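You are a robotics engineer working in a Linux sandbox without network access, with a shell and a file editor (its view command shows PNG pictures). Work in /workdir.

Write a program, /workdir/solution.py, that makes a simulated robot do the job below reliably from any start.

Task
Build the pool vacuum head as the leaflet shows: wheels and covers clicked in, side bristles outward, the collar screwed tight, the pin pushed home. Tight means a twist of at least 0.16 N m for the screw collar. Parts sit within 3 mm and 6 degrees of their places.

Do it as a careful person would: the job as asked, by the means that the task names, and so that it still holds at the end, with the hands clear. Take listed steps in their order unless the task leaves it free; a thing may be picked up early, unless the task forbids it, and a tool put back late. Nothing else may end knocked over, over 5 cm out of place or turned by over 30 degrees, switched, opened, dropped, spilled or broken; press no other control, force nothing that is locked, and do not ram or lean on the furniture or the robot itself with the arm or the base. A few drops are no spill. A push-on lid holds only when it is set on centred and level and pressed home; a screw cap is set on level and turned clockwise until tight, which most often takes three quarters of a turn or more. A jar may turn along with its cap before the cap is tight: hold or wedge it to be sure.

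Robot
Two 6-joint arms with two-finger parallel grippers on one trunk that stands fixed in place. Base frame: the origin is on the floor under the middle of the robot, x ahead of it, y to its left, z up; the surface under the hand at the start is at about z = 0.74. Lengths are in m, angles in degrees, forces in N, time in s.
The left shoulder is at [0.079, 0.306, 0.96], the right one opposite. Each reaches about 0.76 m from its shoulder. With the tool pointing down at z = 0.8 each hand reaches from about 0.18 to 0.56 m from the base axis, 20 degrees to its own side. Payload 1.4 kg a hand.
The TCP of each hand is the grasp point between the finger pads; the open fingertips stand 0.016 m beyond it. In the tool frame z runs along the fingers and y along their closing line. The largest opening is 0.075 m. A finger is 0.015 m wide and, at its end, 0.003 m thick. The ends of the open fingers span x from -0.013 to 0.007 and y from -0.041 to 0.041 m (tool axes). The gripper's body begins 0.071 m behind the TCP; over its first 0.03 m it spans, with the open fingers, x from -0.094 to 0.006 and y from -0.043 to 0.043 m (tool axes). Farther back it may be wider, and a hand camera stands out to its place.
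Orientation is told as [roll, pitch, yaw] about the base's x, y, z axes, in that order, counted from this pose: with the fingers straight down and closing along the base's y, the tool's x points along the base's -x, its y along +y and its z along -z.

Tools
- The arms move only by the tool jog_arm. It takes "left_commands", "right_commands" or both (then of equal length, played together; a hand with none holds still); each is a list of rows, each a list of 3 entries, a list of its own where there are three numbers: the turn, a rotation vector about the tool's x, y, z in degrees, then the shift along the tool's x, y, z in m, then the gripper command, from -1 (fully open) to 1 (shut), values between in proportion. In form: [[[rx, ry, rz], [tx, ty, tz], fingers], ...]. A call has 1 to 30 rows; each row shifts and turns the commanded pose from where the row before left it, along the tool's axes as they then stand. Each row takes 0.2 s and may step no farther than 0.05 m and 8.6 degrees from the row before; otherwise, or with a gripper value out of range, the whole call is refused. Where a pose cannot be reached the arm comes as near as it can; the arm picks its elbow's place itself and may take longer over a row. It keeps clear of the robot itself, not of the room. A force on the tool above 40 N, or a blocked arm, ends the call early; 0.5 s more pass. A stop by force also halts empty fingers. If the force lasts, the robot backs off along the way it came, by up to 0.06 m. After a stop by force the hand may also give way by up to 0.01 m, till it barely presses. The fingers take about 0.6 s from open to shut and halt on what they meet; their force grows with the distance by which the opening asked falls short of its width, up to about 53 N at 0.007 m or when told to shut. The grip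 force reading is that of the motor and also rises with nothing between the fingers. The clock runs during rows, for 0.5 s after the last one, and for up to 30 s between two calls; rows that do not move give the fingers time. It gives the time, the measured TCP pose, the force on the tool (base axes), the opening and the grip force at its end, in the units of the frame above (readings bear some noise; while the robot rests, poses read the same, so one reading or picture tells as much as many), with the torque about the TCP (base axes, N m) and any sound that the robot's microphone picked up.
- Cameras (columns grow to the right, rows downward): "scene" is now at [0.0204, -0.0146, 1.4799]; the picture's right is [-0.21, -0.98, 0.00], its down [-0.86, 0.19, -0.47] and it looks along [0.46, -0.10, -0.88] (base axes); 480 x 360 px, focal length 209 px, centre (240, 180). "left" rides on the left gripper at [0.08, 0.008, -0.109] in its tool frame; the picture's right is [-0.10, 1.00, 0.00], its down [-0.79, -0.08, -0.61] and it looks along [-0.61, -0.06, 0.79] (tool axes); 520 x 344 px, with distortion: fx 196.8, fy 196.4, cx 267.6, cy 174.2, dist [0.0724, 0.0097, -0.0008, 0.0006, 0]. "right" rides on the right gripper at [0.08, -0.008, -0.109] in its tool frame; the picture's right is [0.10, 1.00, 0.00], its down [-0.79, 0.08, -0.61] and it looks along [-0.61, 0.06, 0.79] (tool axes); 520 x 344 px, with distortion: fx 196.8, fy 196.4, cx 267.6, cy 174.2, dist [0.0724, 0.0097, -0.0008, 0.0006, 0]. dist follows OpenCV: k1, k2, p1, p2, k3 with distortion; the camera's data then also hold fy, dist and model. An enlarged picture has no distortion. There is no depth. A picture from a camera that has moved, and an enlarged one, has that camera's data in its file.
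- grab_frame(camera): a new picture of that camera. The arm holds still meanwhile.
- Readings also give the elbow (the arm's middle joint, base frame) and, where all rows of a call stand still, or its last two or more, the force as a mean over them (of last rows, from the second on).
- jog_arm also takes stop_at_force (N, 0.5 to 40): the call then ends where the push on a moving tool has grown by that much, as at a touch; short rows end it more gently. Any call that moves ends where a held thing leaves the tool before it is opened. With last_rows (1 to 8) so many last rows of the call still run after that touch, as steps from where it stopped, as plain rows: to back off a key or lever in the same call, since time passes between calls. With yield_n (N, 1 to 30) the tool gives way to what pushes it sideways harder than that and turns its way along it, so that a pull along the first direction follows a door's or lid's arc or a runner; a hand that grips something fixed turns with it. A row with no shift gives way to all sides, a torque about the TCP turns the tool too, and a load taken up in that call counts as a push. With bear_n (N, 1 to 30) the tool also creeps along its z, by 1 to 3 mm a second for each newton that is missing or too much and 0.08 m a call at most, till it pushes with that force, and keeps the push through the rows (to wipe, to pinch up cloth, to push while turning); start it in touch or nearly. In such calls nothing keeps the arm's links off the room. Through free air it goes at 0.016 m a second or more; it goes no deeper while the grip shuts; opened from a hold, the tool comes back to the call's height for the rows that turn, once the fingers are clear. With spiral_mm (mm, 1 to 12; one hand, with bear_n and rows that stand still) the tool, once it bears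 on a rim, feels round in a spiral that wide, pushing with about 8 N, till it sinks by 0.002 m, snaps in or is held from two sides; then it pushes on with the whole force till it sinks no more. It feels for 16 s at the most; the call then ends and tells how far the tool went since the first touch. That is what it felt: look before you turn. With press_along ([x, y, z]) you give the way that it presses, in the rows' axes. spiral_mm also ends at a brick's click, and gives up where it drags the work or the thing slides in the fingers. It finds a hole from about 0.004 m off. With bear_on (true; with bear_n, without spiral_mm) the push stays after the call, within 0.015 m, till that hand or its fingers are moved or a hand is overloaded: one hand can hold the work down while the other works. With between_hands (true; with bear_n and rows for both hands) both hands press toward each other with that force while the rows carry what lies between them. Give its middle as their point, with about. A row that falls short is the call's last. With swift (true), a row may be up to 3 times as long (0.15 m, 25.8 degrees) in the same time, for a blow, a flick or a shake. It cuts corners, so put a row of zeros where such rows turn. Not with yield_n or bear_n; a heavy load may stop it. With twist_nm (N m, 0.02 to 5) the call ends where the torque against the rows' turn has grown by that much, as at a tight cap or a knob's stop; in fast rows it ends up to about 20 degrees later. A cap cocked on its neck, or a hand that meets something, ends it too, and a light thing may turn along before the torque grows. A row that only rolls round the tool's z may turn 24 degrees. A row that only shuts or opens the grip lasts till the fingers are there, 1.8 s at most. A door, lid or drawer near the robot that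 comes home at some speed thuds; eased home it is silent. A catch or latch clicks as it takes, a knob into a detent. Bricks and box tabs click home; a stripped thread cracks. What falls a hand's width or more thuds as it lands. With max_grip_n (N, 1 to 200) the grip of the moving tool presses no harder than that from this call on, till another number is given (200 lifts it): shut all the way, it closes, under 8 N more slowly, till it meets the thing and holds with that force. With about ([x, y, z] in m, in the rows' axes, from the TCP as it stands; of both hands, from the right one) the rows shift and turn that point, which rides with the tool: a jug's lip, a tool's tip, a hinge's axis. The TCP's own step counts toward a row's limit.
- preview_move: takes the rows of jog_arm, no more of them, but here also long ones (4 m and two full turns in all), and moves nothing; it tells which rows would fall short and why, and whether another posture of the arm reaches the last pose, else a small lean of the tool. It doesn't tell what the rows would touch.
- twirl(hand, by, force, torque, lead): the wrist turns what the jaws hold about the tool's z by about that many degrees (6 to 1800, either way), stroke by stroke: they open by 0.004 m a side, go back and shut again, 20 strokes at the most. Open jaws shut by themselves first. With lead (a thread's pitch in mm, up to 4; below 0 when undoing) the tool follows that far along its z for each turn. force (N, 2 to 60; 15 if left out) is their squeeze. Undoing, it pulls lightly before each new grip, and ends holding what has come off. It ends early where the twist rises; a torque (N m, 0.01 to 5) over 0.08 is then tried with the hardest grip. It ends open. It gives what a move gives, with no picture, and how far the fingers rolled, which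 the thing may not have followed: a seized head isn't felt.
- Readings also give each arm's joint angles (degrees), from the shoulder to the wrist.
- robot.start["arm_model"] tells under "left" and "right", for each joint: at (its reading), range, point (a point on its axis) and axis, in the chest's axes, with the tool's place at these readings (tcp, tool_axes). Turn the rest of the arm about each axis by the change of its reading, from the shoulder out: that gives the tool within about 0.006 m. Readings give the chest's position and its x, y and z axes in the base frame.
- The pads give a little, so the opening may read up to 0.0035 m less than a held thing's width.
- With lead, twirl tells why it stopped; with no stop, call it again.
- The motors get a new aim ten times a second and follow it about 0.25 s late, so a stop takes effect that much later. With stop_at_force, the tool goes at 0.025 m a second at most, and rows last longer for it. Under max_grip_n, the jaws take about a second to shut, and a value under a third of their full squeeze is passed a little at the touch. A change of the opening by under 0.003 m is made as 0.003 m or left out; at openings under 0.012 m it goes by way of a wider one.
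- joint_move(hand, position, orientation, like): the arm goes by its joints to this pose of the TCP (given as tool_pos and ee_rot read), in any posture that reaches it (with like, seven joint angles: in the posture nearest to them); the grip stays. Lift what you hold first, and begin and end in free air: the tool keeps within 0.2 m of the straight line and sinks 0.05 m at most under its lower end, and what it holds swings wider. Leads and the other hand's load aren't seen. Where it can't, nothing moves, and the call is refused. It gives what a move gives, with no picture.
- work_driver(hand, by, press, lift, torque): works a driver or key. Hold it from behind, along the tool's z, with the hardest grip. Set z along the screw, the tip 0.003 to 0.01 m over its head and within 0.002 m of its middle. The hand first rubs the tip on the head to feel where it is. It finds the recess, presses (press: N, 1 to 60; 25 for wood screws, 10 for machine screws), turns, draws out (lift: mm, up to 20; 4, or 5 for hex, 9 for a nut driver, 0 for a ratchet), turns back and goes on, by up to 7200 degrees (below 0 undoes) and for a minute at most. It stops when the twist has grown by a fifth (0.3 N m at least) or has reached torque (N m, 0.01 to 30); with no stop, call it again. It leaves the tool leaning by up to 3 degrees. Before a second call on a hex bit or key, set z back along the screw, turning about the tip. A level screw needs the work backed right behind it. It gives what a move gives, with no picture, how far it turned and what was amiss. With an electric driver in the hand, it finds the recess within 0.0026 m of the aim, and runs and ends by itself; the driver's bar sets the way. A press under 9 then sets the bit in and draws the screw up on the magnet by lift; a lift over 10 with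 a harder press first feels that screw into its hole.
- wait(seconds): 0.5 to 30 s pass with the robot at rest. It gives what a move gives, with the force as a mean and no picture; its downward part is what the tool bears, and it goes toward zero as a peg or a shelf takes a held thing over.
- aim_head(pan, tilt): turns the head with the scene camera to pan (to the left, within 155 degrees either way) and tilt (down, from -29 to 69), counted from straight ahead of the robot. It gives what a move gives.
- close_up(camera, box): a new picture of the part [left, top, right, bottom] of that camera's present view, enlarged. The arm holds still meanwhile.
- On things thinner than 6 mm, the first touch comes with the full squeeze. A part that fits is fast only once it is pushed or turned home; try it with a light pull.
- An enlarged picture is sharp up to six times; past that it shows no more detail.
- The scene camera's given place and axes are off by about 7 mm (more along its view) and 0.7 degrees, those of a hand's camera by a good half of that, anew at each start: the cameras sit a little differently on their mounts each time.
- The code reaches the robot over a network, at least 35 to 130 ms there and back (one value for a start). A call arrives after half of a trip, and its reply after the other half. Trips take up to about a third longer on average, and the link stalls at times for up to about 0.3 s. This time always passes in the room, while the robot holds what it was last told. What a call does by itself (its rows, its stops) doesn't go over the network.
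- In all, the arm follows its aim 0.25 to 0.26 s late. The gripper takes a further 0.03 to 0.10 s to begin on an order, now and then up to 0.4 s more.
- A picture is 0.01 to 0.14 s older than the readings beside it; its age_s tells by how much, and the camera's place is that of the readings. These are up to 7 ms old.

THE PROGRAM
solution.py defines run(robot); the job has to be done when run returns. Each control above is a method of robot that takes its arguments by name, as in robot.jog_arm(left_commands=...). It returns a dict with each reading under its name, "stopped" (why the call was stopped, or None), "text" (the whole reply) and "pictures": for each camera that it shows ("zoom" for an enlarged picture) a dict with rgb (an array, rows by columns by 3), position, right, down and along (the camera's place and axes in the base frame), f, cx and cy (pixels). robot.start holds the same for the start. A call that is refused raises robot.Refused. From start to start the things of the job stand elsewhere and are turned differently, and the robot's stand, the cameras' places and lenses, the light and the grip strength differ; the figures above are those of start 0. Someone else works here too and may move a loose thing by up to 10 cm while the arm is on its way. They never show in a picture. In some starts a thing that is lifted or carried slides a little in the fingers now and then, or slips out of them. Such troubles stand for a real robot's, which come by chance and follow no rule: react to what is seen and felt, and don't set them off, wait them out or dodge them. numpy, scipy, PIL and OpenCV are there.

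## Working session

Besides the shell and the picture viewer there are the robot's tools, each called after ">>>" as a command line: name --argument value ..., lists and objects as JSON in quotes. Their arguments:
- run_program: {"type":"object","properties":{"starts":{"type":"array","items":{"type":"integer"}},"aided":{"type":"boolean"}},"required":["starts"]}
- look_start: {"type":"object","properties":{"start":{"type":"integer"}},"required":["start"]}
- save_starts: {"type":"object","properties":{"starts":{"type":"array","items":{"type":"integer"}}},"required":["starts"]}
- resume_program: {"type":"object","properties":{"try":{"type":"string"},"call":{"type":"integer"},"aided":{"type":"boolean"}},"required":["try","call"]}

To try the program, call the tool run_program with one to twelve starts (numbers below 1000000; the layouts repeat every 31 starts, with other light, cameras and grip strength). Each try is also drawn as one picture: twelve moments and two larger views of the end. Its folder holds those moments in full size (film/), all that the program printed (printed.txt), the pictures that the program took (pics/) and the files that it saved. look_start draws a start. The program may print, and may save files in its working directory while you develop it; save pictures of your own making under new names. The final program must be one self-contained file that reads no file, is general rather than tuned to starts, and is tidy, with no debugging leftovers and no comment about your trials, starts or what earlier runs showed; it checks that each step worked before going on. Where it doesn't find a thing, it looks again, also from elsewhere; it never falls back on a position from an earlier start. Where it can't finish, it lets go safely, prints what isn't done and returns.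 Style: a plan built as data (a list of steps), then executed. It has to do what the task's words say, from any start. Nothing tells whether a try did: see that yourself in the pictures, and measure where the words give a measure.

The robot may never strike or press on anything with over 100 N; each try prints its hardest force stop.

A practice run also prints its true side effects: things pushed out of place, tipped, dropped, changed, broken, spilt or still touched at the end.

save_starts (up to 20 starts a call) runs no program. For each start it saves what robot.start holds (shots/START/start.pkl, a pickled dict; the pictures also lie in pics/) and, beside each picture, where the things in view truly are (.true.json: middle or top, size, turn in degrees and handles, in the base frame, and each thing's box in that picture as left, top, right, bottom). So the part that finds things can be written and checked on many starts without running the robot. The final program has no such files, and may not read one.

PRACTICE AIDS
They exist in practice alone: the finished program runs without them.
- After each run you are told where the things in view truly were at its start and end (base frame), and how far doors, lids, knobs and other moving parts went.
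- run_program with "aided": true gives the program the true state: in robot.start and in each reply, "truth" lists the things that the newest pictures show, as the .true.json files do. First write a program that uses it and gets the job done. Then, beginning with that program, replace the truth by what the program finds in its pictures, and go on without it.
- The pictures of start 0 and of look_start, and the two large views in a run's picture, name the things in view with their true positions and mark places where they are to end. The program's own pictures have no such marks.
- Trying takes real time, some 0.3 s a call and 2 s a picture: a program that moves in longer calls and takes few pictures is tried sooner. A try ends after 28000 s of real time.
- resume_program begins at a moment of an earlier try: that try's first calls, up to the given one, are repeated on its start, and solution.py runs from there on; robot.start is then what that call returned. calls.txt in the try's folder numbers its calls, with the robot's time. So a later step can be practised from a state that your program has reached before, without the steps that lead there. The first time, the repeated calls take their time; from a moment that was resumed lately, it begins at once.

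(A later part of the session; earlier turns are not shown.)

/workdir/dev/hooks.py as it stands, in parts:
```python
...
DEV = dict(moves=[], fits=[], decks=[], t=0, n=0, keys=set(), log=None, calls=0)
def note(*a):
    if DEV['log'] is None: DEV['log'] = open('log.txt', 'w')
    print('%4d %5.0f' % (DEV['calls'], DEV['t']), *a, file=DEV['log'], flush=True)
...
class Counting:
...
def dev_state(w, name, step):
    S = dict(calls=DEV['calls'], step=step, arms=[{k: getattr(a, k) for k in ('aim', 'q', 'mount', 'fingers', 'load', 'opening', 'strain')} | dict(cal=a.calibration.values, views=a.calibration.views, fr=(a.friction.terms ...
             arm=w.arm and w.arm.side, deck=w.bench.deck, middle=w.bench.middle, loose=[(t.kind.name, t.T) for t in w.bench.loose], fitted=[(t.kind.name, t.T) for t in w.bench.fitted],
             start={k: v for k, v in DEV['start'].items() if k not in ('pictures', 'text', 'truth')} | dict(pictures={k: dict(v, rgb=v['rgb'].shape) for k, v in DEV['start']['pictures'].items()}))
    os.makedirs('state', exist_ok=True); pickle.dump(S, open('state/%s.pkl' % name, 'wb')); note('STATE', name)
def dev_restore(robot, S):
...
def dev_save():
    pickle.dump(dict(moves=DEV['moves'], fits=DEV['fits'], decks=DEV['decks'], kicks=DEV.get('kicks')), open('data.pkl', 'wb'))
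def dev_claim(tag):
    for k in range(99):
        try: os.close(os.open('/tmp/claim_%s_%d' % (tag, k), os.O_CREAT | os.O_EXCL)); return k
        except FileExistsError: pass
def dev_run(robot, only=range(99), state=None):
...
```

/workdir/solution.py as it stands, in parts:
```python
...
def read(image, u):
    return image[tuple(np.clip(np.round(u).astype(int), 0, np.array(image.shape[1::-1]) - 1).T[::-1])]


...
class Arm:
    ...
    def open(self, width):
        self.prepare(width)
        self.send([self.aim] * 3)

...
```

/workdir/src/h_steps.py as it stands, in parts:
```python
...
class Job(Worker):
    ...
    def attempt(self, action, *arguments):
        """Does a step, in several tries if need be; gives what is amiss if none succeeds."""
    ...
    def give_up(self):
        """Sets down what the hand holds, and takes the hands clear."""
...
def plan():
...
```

```bash
cd /workdir; cat src/h_steps.py dev/hooks.py dev/mock.py tools/build.py tools/lg.sh
```

```text
# ---------------------------------------------------------------- the steps

class Job(Worker):
    def get_ready(self):
        if self.bench.deck is None:
            self.clear_view()
        self.survey()
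        note('missing', [k.name for k in self.unseen()])  # DEV
        for arm in self.arms[::-1]:
            if len(arm.calibration.views) < 5:
                self.calibrate(arm)
        self.sweep()

    def free_seat(self, kind):
        """Of the seats that are still empty, the one farthest from the parts."""
        bench = self.bench
        middle = np.mean([t.T for t in bench.loose if t.kind is kind] or [bench.deck], 0)
        seats = [S for S in kind.seats if not any(t.kind is kind and apart(t.T, S) < 0.01 for t in bench.fitted)]
        return max(seats, key=lambda S: apart(bench.deck @ S, middle))

    def bring(self, kind):
        """Brings one part of that kind to a seat, if need be by way of the table."""
        seat, afresh = self.free_seat(kind), bool(self.hold)
        route = Route(self.bench, self.arms, kind, seat)
        for _ in range(6):
            if not self.hold:
                self.take(route)
            tool, at_seat = route.place(self.arm, self.hold, afresh)
            note('place', at_seat, tool[:3, 3] * 1e3, 'q', self.arm.calibration.joints(tool) / DEG)  # DEV
            if at_seat:
                self.hush()
                return Seating(self, seat, tool).run()
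            self.set_down(tool)
            afresh = False
        raise Trouble(f'the {kind.name} could not be brought to its seat')

    def mount(self, kind, count):
        """Sees to it that so many parts of that kind are home, going by the last one's click or else by its looks."""
        bench = self.bench
        if sum(t.kind is kind for t in bench.fitted) < count:
            self.bring(kind)
        part = bench.fitted[-1]
        for _ in range(3):
            if kind.clicks and self.clicked():
                return
            T = self.sight_fitted(part)
            miss, inward = offset(part.T, T), np.array(kind.inward)
            high, aside = -miss[:3] @ inward / MM, norm(np.cross(miss[:3], inward)) / MM
            if aside > 2.2 or norm(np.cross(miss[3:], inward)) > 4.5 * DEG or high > max(kind.gates[-1][0] - 2.2, kind.proud):
                bench.fitted.remove(part)
                bench.loose.append(Thing(kind, bench.deck @ T, askew=True))
                raise Trouble(f'the {kind.name} is not in its seat')
            if high < kind.proud and not kind.clicks:
                return
            self.tamp(part)
        raise Trouble(f'the {kind.name} does not go home')

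    def screw_collar(self):
        bench, collar = self.bench, self.bench.fitted[-1]
        poses = [bench.deck @ pose(collar.T[:3, 3] + UP * 2 * MM, rz(a * DEG)) for a in range(90, -91, -10)]
        arm, tools = best_hold(self.arms, self.arm, poses, COLLAR.pinches, Relief(bench.obstacles(collar)), 7)
        tools, width = inv(bench.deck) @ tools, COLLAR.pinches[0].width + 11 * MM
        self.reach_on_deck(arm, tools[0], width)
        for stroke in range(24):
            arm.trim(bench.deck @ tools[0], FINGERTIPS, 1.5 * MM)
            arm.shut(30)
            q0, d0 = arm.T, bench.deck  # DEV
            try:
                arm.follow([arm.calibration.joints(bench.deck @ shifted(T, -UP * 3 * MM)) for T in tools[1:]], 2.5 * DEG,
                           learn=False, twist_nm=0.3)
            except Halted as halt:
                note('halted', halt)  # DEV
            note('stroke', stroke, 'w %.1f' % (arm.opening * 1e3), offset(q0, arm.T) / np.repeat([MM, DEG], 3), np.round(arm.reply[arm.side + '_moment'], 2).tolist(), np.array(arm.reply[arm.side + '_wrist_force']))  # DEV
            rest = angle((inv(bench.deck @ tools[-1]) @ arm.T)[:3, :3])
            arm.relax()
            arm.open(width)
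            self.sight_fitted(collar)
            note('deck moved', offset(d0, bench.deck) / np.repeat([MM, DEG], 3))  # DEV
            if rest > 10 * DEG and stroke > 1:
                break
            arm.follow([arm.calibration.joints(bench.deck @ T) for T in tools[-2::-1]])
            self.sight_seat(6 * MM)
        arm.rise(0.04)

    def push_pin(self):
        bench, pin = self.bench, self.bench.fitted[-1]
        out = max(0, (pin.T - self.sight_fitted(pin))[1, 3] / MM)
        grip = pinches((54, -4.5 - out / 2, 36), 61, [0], [39])[0].tool
        arm = min(self.arms, key=lambda arm: reach_cost(arm, (bench.deck @ grip)[None], [0 * UP])[0] + (arm is not self.arm))
        self.hush()
        self.reach_on_deck(arm, grip, WIDEST, 0.04)
        arm.trim(bench.deck @ grip, FINGERTIPS, 1.5 * MM)
        note('squeeze at', offset(grip, inv(bench.deck) @ arm.T) / np.repeat([MM, DEG], 3), np.array(arm.reply[arm.side + '_wrist_force']))  # DEV
        for force in (6, 12, 20, 30, 50):
            arm.shut(force)
            note('squeeze', force, 'w %.1f' % (arm.opening * 1e3), arm.reply[arm.side + '_grasp_force'])  # DEV
        arm.open(WIDEST)
        arm.rise(0.04)
        self.sight_fitted(pin)

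    def recover(self, trouble):
        """Gets the hand clear after a step has failed, and finds again what is lost."""
        lost = isinstance(trouble, Lost)
        if self.arm:
            try:
                self.check_grip()
            except Lost:
                lost = True
            if not self.hold:
                self.arm.open(max(self.arm.opening, 0.03))
            self.arm.rise(max(0.01, min(0.06, TABLE + 0.16 - self.arm.T[2, 3])))
        if lost and self.bench.deck is not None:
            self.survey()
            self.sweep()

    def attempt(self, action, *arguments):
        """Does a step, in several tries if need be; gives what is amiss if none succeeds."""
        trouble = None
        for _ in range(5):
            try:
                if trouble:
                    self.recover(trouble)
                return action(self, *arguments)
            except (Trouble, self.robot.Refused) as error:
                trouble = error
                note('TROUBLE', repr(error))  # DEV
        return trouble

    def give_up(self):
        """Sets down what the hand holds, and takes the hands clear."""
        with suppress(Trouble, self.robot.Refused):
            self.recover(None)
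            if self.hold:
                self.set_down(Route(self.bench, self.arms, self.kind, self.kind.seats[0]).place(self.arm, self.hold, True)[0])
            self.park()


def plan():
    steps = [('find the parts and calibrate the arms', Job.get_ready)]
    for kind in PARTS:
        count = len(kind.seats)
        steps += [(f'fit the {kind.name}' + f' no. {n}' * (count > 1), Job.mount, kind, n) for n in range(1, count + 1)]
        steps += [('screw the collar tight', Job.screw_collar)] * (kind is COLLAR)
    return steps + [('push the pin home', Job.push_pin), ('take the hands clear', Job.park)]


def run(robot):
    job, steps = Job(robot), plan()
    for i, (name, *step) in enumerate(steps):
        trouble = job.attempt(*step)
        if trouble:
            job.give_up()
            print(f'Could not {name}: {trouble}.')
            print('Not done:', '; '.join(step[0] for step in steps[i:-1]))
            return
    print('The vacuum head is built.')


import pickle, time, traceback, os
np.set_printoptions(precision=1, suppress=True, linewidth=220)
DEV = dict(moves=[], fits=[], decks=[], t=0, n=0, keys=set(), log=None, calls=0)
def note(*a):
    if DEV['log'] is None: DEV['log'] = open('log.txt', 'w')
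    print('%4d %5.0f' % (DEV['calls'], DEV['t']), *a, file=DEV['log'], flush=True)
def dev_reply(arm, r):
    DEV['t'] = r['time']
    new = set(r) - DEV['keys']; DEV['keys'] |= set(r)
    if new and len(new) < 6: note('KEYS', {k: str(r[k])[:150] for k in new})
    if r.get('stopped'): note('STOPPED', r['stopped'], '|', r['text'][:300].replace('\n', ' '))
def dev_move(arm, path, way, peak):
    DEV['moves'].append(dict(t=DEV['t'], side=arm.side, q0=path[0], goal=path[-1], q=arm.q, aim=peak, way=way, load=arm.load))
def dev_kick(arm, turns, start): DEV.setdefault('kicks', []).append(dict(t=DEV['t'], side=arm.side, turns=turns, got=arm.q - start, q=start, st=arm.friction.sticking.copy(), load=arm.load))
def dev_pic(pic): return dict(jpg=cv2.imencode('.jpg', pic.rgb, [1, 95])[1], f=pic.f, c=pic.centre, cam=pic.T, d=pic.distance)
def dev_deck(bench, pics, hand, reach):
    w = DEV['w']; K = {id(k.shape): k.name for k in PARTS}
    DEV['decks'].append(dict(n=DEV['n'] + 1, t=DEV['t'], pics=[dev_pic(p) for p in pics], tool=hand[0][1], w=w.arm.opening, held=[(K[id(s)], T) for s, T in hand[1:]], reach=reach, deck=bench.deck, side=w.arm.side,
                             fitted=[(t.kind.name, t.T) for t in bench.fitted], q=w.arm.q, strain=w.arm.strain, mount=w.arm.mount, load=w.arm.load))
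def dev_fit(stage, name, q, T, pic=None, shape=None, others=(), extra=None):
    if pic is None: return
    DEV['n'] += 1; os.makedirs('ov', exist_ok=True); im = pic.rgb.copy()
    for p in visible(shape, T, pic, others, 6)[1]: cv2.circle(im, tuple(np.round(p * 16).astype(int)), 8, (255, 0, 0), -1, cv2.LINE_AA, 4)
    cv2.putText(im, '%d %s %s %s' % (DEV['n'], stage, name, np.round(q, 2).tolist()), (3, 14), 0, .5, (0, 255, 0), 1)
    cv2.imwrite('ov/%03d_%s_%s.jpg' % (DEV['n'], stage, name), im[..., ::-1])
    if stage != 'deck': note('   fit', DEV['n'], stage, name, np.round(q, 2).tolist(), T[:3, 3] * 1e3)
    if stage in ('inspect', 'held', 'seated'):
        DEV['fits'].append(dict(n=DEV['n'], stage=stage, name=name, q=q, T=T, jpg=cv2.imencode('.jpg', pic.rgb, [1, 93])[1], f=pic.f, c=pic.centre, cam=pic.T, tool=others[0][1], w=DEV['w'].arm.opening, deck=DEV['w'].bench.deck, extra=extra))
class Counting:
    def __init__(s, robot): s.r = robot; s.start = robot.start; s.Refused = robot.Refused
    def __getattr__(s, k):
        def f(**kw):
            DEV['calls'] += 1
            return getattr(s.r, k)(**kw)
        return f
def dev_state(w, name, step):
    S = dict(calls=DEV['calls'], step=step, arms=[{k: getattr(a, k) for k in ('aim', 'q', 'mount', 'fingers', 'load', 'opening', 'strain')} | dict(cal=a.calibration.values, views=a.calibration.views, fr=(a.friction.terms, a.friction.spread)) for a in w.arms],
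             arm=w.arm and w.arm.side, deck=w.bench.deck, middle=w.bench.middle, loose=[(t.kind.name, t.T) for t in w.bench.loose], fitted=[(t.kind.name, t.T) for t in w.bench.fitted],
             start={k: v for k, v in DEV['start'].items() if k not in ('pictures', 'text', 'truth')} | dict(pictures={k: dict(v, rgb=v['rgb'].shape) for k, v in DEV['start']['pictures'].items()}))
    os.makedirs('state', exist_ok=True); pickle.dump(S, open('state/%s.pkl' % name, 'wb')); note('STATE', name)
def dev_restore(robot, S):
    now = robot.start; st = S['start']; robot.start = DEV['start'] = dict(st, pictures={k: dict(v, rgb=np.zeros(v['rgb'], np.uint8)) for k, v in st['pictures'].items()})
    w = DEV['w'] = Job(robot); K = {k.name: k for k in PARTS + [TRAY, STAND]}
    for a, s in zip(w.arms, S['arms']):
        for k in ('aim', 'q', 'mount', 'fingers', 'load', 'opening', 'strain'): setattr(a, k, s[k])
        a.calibration.use(s['cal']); a.calibration.views = s['views']; a.friction.terms, a.friction.spread = s['fr']
        if a.side == S['arm']: w.arm = a
    b = w.bench; b.deck, b.middle = S['deck'], S['middle']; b.loose = [Thing(K[n], T) for n, T in S['loose']]; b.fitted = [Thing(K[n], T) for n, T in S['fitted']]
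    DEV['calls'] = S['calls']; w.step = S['step']
    return w
def dev_save():
    pickle.dump(dict(moves=DEV['moves'], fits=DEV['fits'], decks=DEV['decks'], kicks=DEV.get('kicks')), open('data.pkl', 'wb'))
def dev_claim(tag):
    for k in range(99):
        try: os.close(os.open('/tmp/claim_%s_%d' % (tag, k), os.O_CREAT | os.O_EXCL)); return k
        except FileExistsError: pass
def dev_run(robot, only=range(99), state=None):
    robot = Counting(robot); DEV['start'] = robot.start
    w = DEV['w'] = dev_restore(robot, state) if state else Job(robot)
    try:
        for i, (name, *step) in enumerate(plan()):
            if state and i <= state['step'] or i not in only: continue
            trouble = w.attempt(*step)
            if trouble: print('FAILED', name, repr(trouble)); break
            dev_state(w, '%02d' % i, i)
    except Exception as e:
        note(traceback.format_exc()); print(repr(e))
    dev_save()
"""mock.py layouts...: runs the whole plan on an ideal robot with the vision patched out."""
from lib2 import *
import lib2, traceback
V=os.environ.get('V')
class Mock:
    class Refused(Exception): pass
    def __init__(s,st):
        s.start=pickle.load(open(f'../shots/{st%31}/start.pkl','rb')); s.r={k:v for k,v in s.start.items() if k!='pictures'}; s.r['stopped']=None; s.calls=0; s.t=0
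        s.cmd={d:pose(s.r[d+'_tool_pos'],Rotation.from_euler('xyz',s.r[d+'_ee_rot'],degrees=True).as_matrix()@DOWN) for d in ('left','right')}; s.q={}; s.turned=0
    def out(s,d):
        a=s.w.arms[d=='right']; c=a.chain.ik(s.cmd[d])-a.sag(a.q); q=s.q.get(d,c); b=a.friction.lead(np.ones(6),a.chain.levers(q))-a.friction.lead(np.zeros(6),a.chain.levers(q))
        s.q[d]=q=np.clip(q,c-abs(b),c+abs(b)); T=a.chain.fk(q)
        s.r[d+'_tool_pos']=T[:3,3]; s.r[d+'_ee_rot']=Rotation.from_matrix(T[:3,:3]@DOWN).as_euler('xyz',degrees=True)
    def jog_arm(s,left_commands=None,right_commands=None,**o):
        s.calls+=1; r={}
        for d,rows in (('left',left_commands),('right',right_commands)):
            for t,sh,f in rows or ():
                assert norm(t)<=8.6 and norm(sh)<=.05 and abs(f)<=1 and len(rows)<=30
                s.cmd[d]=s.cmd[d]@pose(sh,rot(np.array(t)*DEG)); s.out(d); s.t+=.2
                s.r[d+'_gripper_width']=(1-f)/2*WIDEST if f<1 else s.width
                if 'twist_nm' in o:
                    s.turned+=abs(t[2])
                    if s.turned>300: return dict(s.r,stopped='twist')
        s.t+=.6
        return dict(s.r)
    def joint_move(s,hand,position,orientation,like):
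        s.cmd[hand]=pose(position,Rotation.from_euler('xyz',orientation,degrees=True).as_matrix()@DOWN); s.out(hand); return dict(s.r)
    def close_up(s,camera,box): return dict(pictures=dict(zoom=dict(rgb=np.full((86,130,3),128,np.uint8),f=50,cx=65,cy=43)))
    def wait(s,seconds): return dict(s.r)
lib2.measure=lambda shape,T,*a,**k:(T,.6)
Bench.inspect=lambda *a:True
Bench.sight_deck=Bench.glimpse_deck=lambda s,*a:(s.deck,.5)
Worker.find_fingers=lambda s:True
Calibration.learn=lambda s,*a:s.views.append(a)
Friction.learn=lambda *a:None
_pick=Route.pick; _press=Arm.press; _over=Bench.overview
def pick(s,*a):
    r=_pick(s,*a); R.width=r[2].width; return r
Route.pick=pick
def press(s,force,at,*a):
    aim=s.aim; _press(s,force*.02,at,*a)
    if norm(force)>(30 if len(R.w.bench.fitted)%3==0 else 15): s.sounds+='snap'
Arm.press=press
def nudge(s,turns): s.follow(s.q+turns,moving=turns!=0)
Arm.nudge=nudge
RELAYS=[]
_sd=Worker.set_down
def sd(s,*a): RELAYS.append(s.kind.name); return _sd(s,*a)
Worker.set_down=sd
if V: lib2.note=lambda *a: print('  ',*a) if a[0] in V.split(',') or V=='all' else None
else: lib2.note=lambda *a: print('   ',*a) if a[0]=='TROUBLE' else None
for st in map(int,sys.argv[1:]):
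    D=pickle.load(open(glob.glob(f'../runs/*_start{st}/scene.pkl')[0],'rb')); m=mosaic0(D); lib2.mosaic=lambda r: Picture(m,given_pose(m),.85)
    R=Mock(st); w=R.w=Job(R); t0=time.time(); R.width=.05
    def over(s):
        if s.deck is None:
            f=f'../tmp/over{st}.pkl'
            if os.path.exists(f):
                s.deck,s.middle,L=pickle.load(open(f,'rb')); s.loose=[Thing(KINDS[n],T) for n,T in L]
            else:
                _over(s); pickle.dump((s.deck,s.middle,[(t.kind.name,t.T) for t in s.loose]),open(f,'wb'))
            print(st,'missing',[k.name for k in PARTS if s.missing(k)],end=' ')
            for k in PARTS:
                if s.missing(k): s.loose.append(Thing(k,k.lying(rz(1),*(s.middle[:2]+[.22,-.27]))))
    Bench.overview=over
    try:
        for name,*step in plan():
            if V: print(name)
            tr=w.attempt(*step)
            if tr:
                print(st,'FAILED',name,repr(tr)); pickle.dump((w.bench.deck,w.bench.middle,[(t.kind.name,t.T) for t in w.bench.loose],[(t.kind.name,t.T) for t in w.bench.fitted]),open(f'../tmp/fail{st}.pkl','wb')); break
    except Exception: traceback.print_exc()
    print(st,'calls',R.calls,'time %.0f'%R.t,'cpu %.0f'%(time.time()-t0),'relays',*RELAYS,flush=True); RELAYS.clear()
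"""build.py [main file] [state.pkl]: development build; build.py final: the clean one."""
import sys,glob,os,base64,re
os.chdir('/workdir')
src=''.join(open(f).read() for f in sorted(glob.glob('src/*.py')))
if sys.argv[1]=='final':
    src=''.join(l for l in src.splitlines(True) if not l.rstrip().endswith('# DEV'))
else:
    src+=open('dev/hooks.py').read()
    if len(sys.argv)>2: src+='STATE = pickle.loads(__import__("base64").b64decode(%r))\n'%base64.b64encode(open(sys.argv[2],'rb').read())
    src+=open(sys.argv[1]).read()
open('solution.py','w').write(src); compile(src,'solution.py','exec'); print(len(src.splitlines()),'lines')
#!/bin/bash
# lg.sh run from to [pattern to drop]
awk -v a=$2 -v b=$3 '$2>=a && $2<=b' runs/$1/log.txt | grep -vE "${4:- fit }" | sed -E 's/ +/ /g; s/\[ /[/g; s/\. /.0 /g' | cut -c1-150
```

```bash
cd /workdir; cat dev/main1.py dev/x_scene.py dev/lib2.py; nproc; free -g
```

```text
def run(robot):
    robot = Counting(robot); DEV['start'] = robot.start
    w = DEV['w'] = Worker(robot)
    try:
        w.clear_view(); w.survey()
        note('missing', [k.name for k in PARTS if w.bench.missing(k)])
        for arm in w.arms[::-1]: w.calibrate(arm)
        dev_state(w, 'calibrated')
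        for kind, i in [(WHEEL, 0), (WHEEL, 3), (WEIGHT, 0), (WEIGHT, 3), (COVER, 3), (COVER, 0), (BRUSH, 1), (BRUSH, 0)]:
            w.mount_part(kind, kind.seats[i]); dev_state(w, kind.name + str(i))
    except Exception as e:
        note(traceback.format_exc()); print(repr(e))
    dev_save()
def run(robot):
    w = DEV['w'] = Worker(robot); w.clear_view(); out = dict(tiles=[])
    class R:
        def aim_head(s, **k): return robot.aim_head(**k)
        def grab_frame(s, **k):
            r = robot.grab_frame(**k); out['wide'] = r['pictures']['scene']; return r
        def close_up(s, **k):
            r = robot.close_up(**k); out['tiles'].append(r['pictures']['zoom']); return r
    mosaic(R()); pickle.dump(out, open('scene.pkl', 'wb'))
import os,pickle,glob,sys,time
_d=os.path.dirname(os.path.abspath(__file__))
for _f in sorted(glob.glob(os.path.join(_d,'../src/*.py'))): exec(compile(open(_f).read(),_f,'exec'))
exec(open(os.path.join(_d,'draw.py')).read())
def dev_reply(*a): pass
dev_kick=dev_move=dev_fit=dev_deck=note=dev_reply
np.set_printoptions(precision=2,suppress=True,linewidth=200)
def mosaic0(D):
    t=D['tiles']; w=D['wide']; out=[]
    for k,z in enumerate(t):
        x,y=k%4*120,100+k//4*90; a=w['rgb'][y:y+90,x:x+120].astype(np.float32); b=cv2.resize(z['rgb'],(120,90),interpolation=cv2.INTER_AREA).astype(np.float32)
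        out.append(np.clip(z['rgb']*np.median((a+5)/(b+5),(0,1)),0,255).astype(np.uint8))
    return dict(t[0],rgb=np.vstack([np.hstack(out[:4]),np.hstack(out[4:])]))
KINDS={k.name:k for k in PARTS+[TRAY,STAND]}
def unpic(p):
    return Picture(dict(rgb=cv2.imdecode(p['jpg'],1),f=p['f'],cx=p['c'][0]+.5,cy=p['c'][1]+.5),p['cam'],p.get('d',.2))
def undeck(d):
    B=Bench(None); B.deck=d['deck'].copy(); B.fitted=[Thing(KINDS[n],T) for n,T in d['fitted']]
    return B,[unpic(p) for p in d['pics']],[(hand_shape(d['w']),d['tool'])]+[(KINDS[n].shape,T) for n,T in d['held']]
def over(pic,shape,T,others,txt='',col=(255,0,0),im=None):
    im=pic.rgb.copy() if im is None else im
    for p in visible(shape,T,pic,others,5)[1]: cv2.circle(im,tuple(np.round(p*16).astype(int)),8,col,-1,cv2.LINE_AA,4)
    cv2.putText(im,txt,(3,14),0,.5,(0,255,0),1); return im
def sheet(ims,cols,f='/workdir/tmp/m.png'):
    ims=list(ims)+[np.zeros_like(ims[0])]*(-len(ims)%cols)
    cv2.imwrite(f,np.vstack([np.hstack(ims[i:i+cols]) for i in range(0,len(ims),cols)])[...,::-1])
U=np.repeat([MM,DEG],3)
2
               total        used        free      shared  buff/cache   available
Mem:               3           0           3           0           0           3
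Swap:              0           0           0
```

```bash
cd /workdir; python - <<'E'
import re
s=open('dev/hooks.py').read()
old=s[s.index('def dev_run'):]
new='''def dev_run(robot, only=range(99), state=None, go_on=False):
    robot = Counting(robot); DEV['start'] = robot.start; t0 = time.time(); failed = []
    w = DEV['w'] = dev_restore(robot, state) if state else Job(robot)
    try:
        for i, (name, *step) in enumerate(plan()):
            if state and i <= state['step'] or i not in only or {18: 17, 20: 19, 21: 20}.get(i) in failed: continue
            note('STEP', i, name, 'real %.0f cpu %.0f' % (time.time() - t0, time.process_time()))
            trouble = w.attempt(*step)
            if trouble:
                print('FAILED', name, repr(trouble)); failed += [i] + [20] * (i == 19); w.give_up()
                if not go_on or i == 0: break
            dev_state(w, '%02d' % i, i); dev_save()
    except Exception as e:
        note(traceback.format_exc()); print(repr(e))
    dev_save()
'''
open('dev/hooks.py','w').write(s.replace(old,new))
E
cat > dev/x17.py <<'E'
def run(robot):
    k = dev_claim('17'); note('claim', k)
    A = [0, 5, 6, 7, 8, *range(15, 23)]; B = [0, 1, 2, *range(5, 15), 22]
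    dev_run(robot, B if k % 5 in (1, 3) else A, go_on=True)
E
sed -i 's/for _ in range(5):\n            try/X/' src/h_steps.py
export OMP_NUM_THREADS=1; cd dev; python mock.py 31 44; cd ..; python tools/build.py dev/x17.py; sed -i 's/^        for _ in range(5):$/        for _ in range(5):/' solution.py; grep -n "for _ in range(5)" solution.py
```

```text
31 missing ['pin'] 31 calls 508 time 1324 cpu 41 relays wheel wheel wheel cover pin
44 missing [] 44 calls 456 time 1191 cpu 24 relays pin
2169 lines
670:        for _ in range(5):
2055:        for _ in range(5):
```

```bash
cd /workdir; sed -i '2055s/range(5)/range(3)/' solution.py; sed -n 2052,2058p solution.py; rm -f /tmp/claim_17_*
```

```text
    def attempt(self, action, *arguments):
        """Does a step, in several tries if need be; gives what is amiss if none succeeds."""
        trouble = None
        for _ in range(3):
            try:
                if trouble:
                    self.recover(trouble)
```

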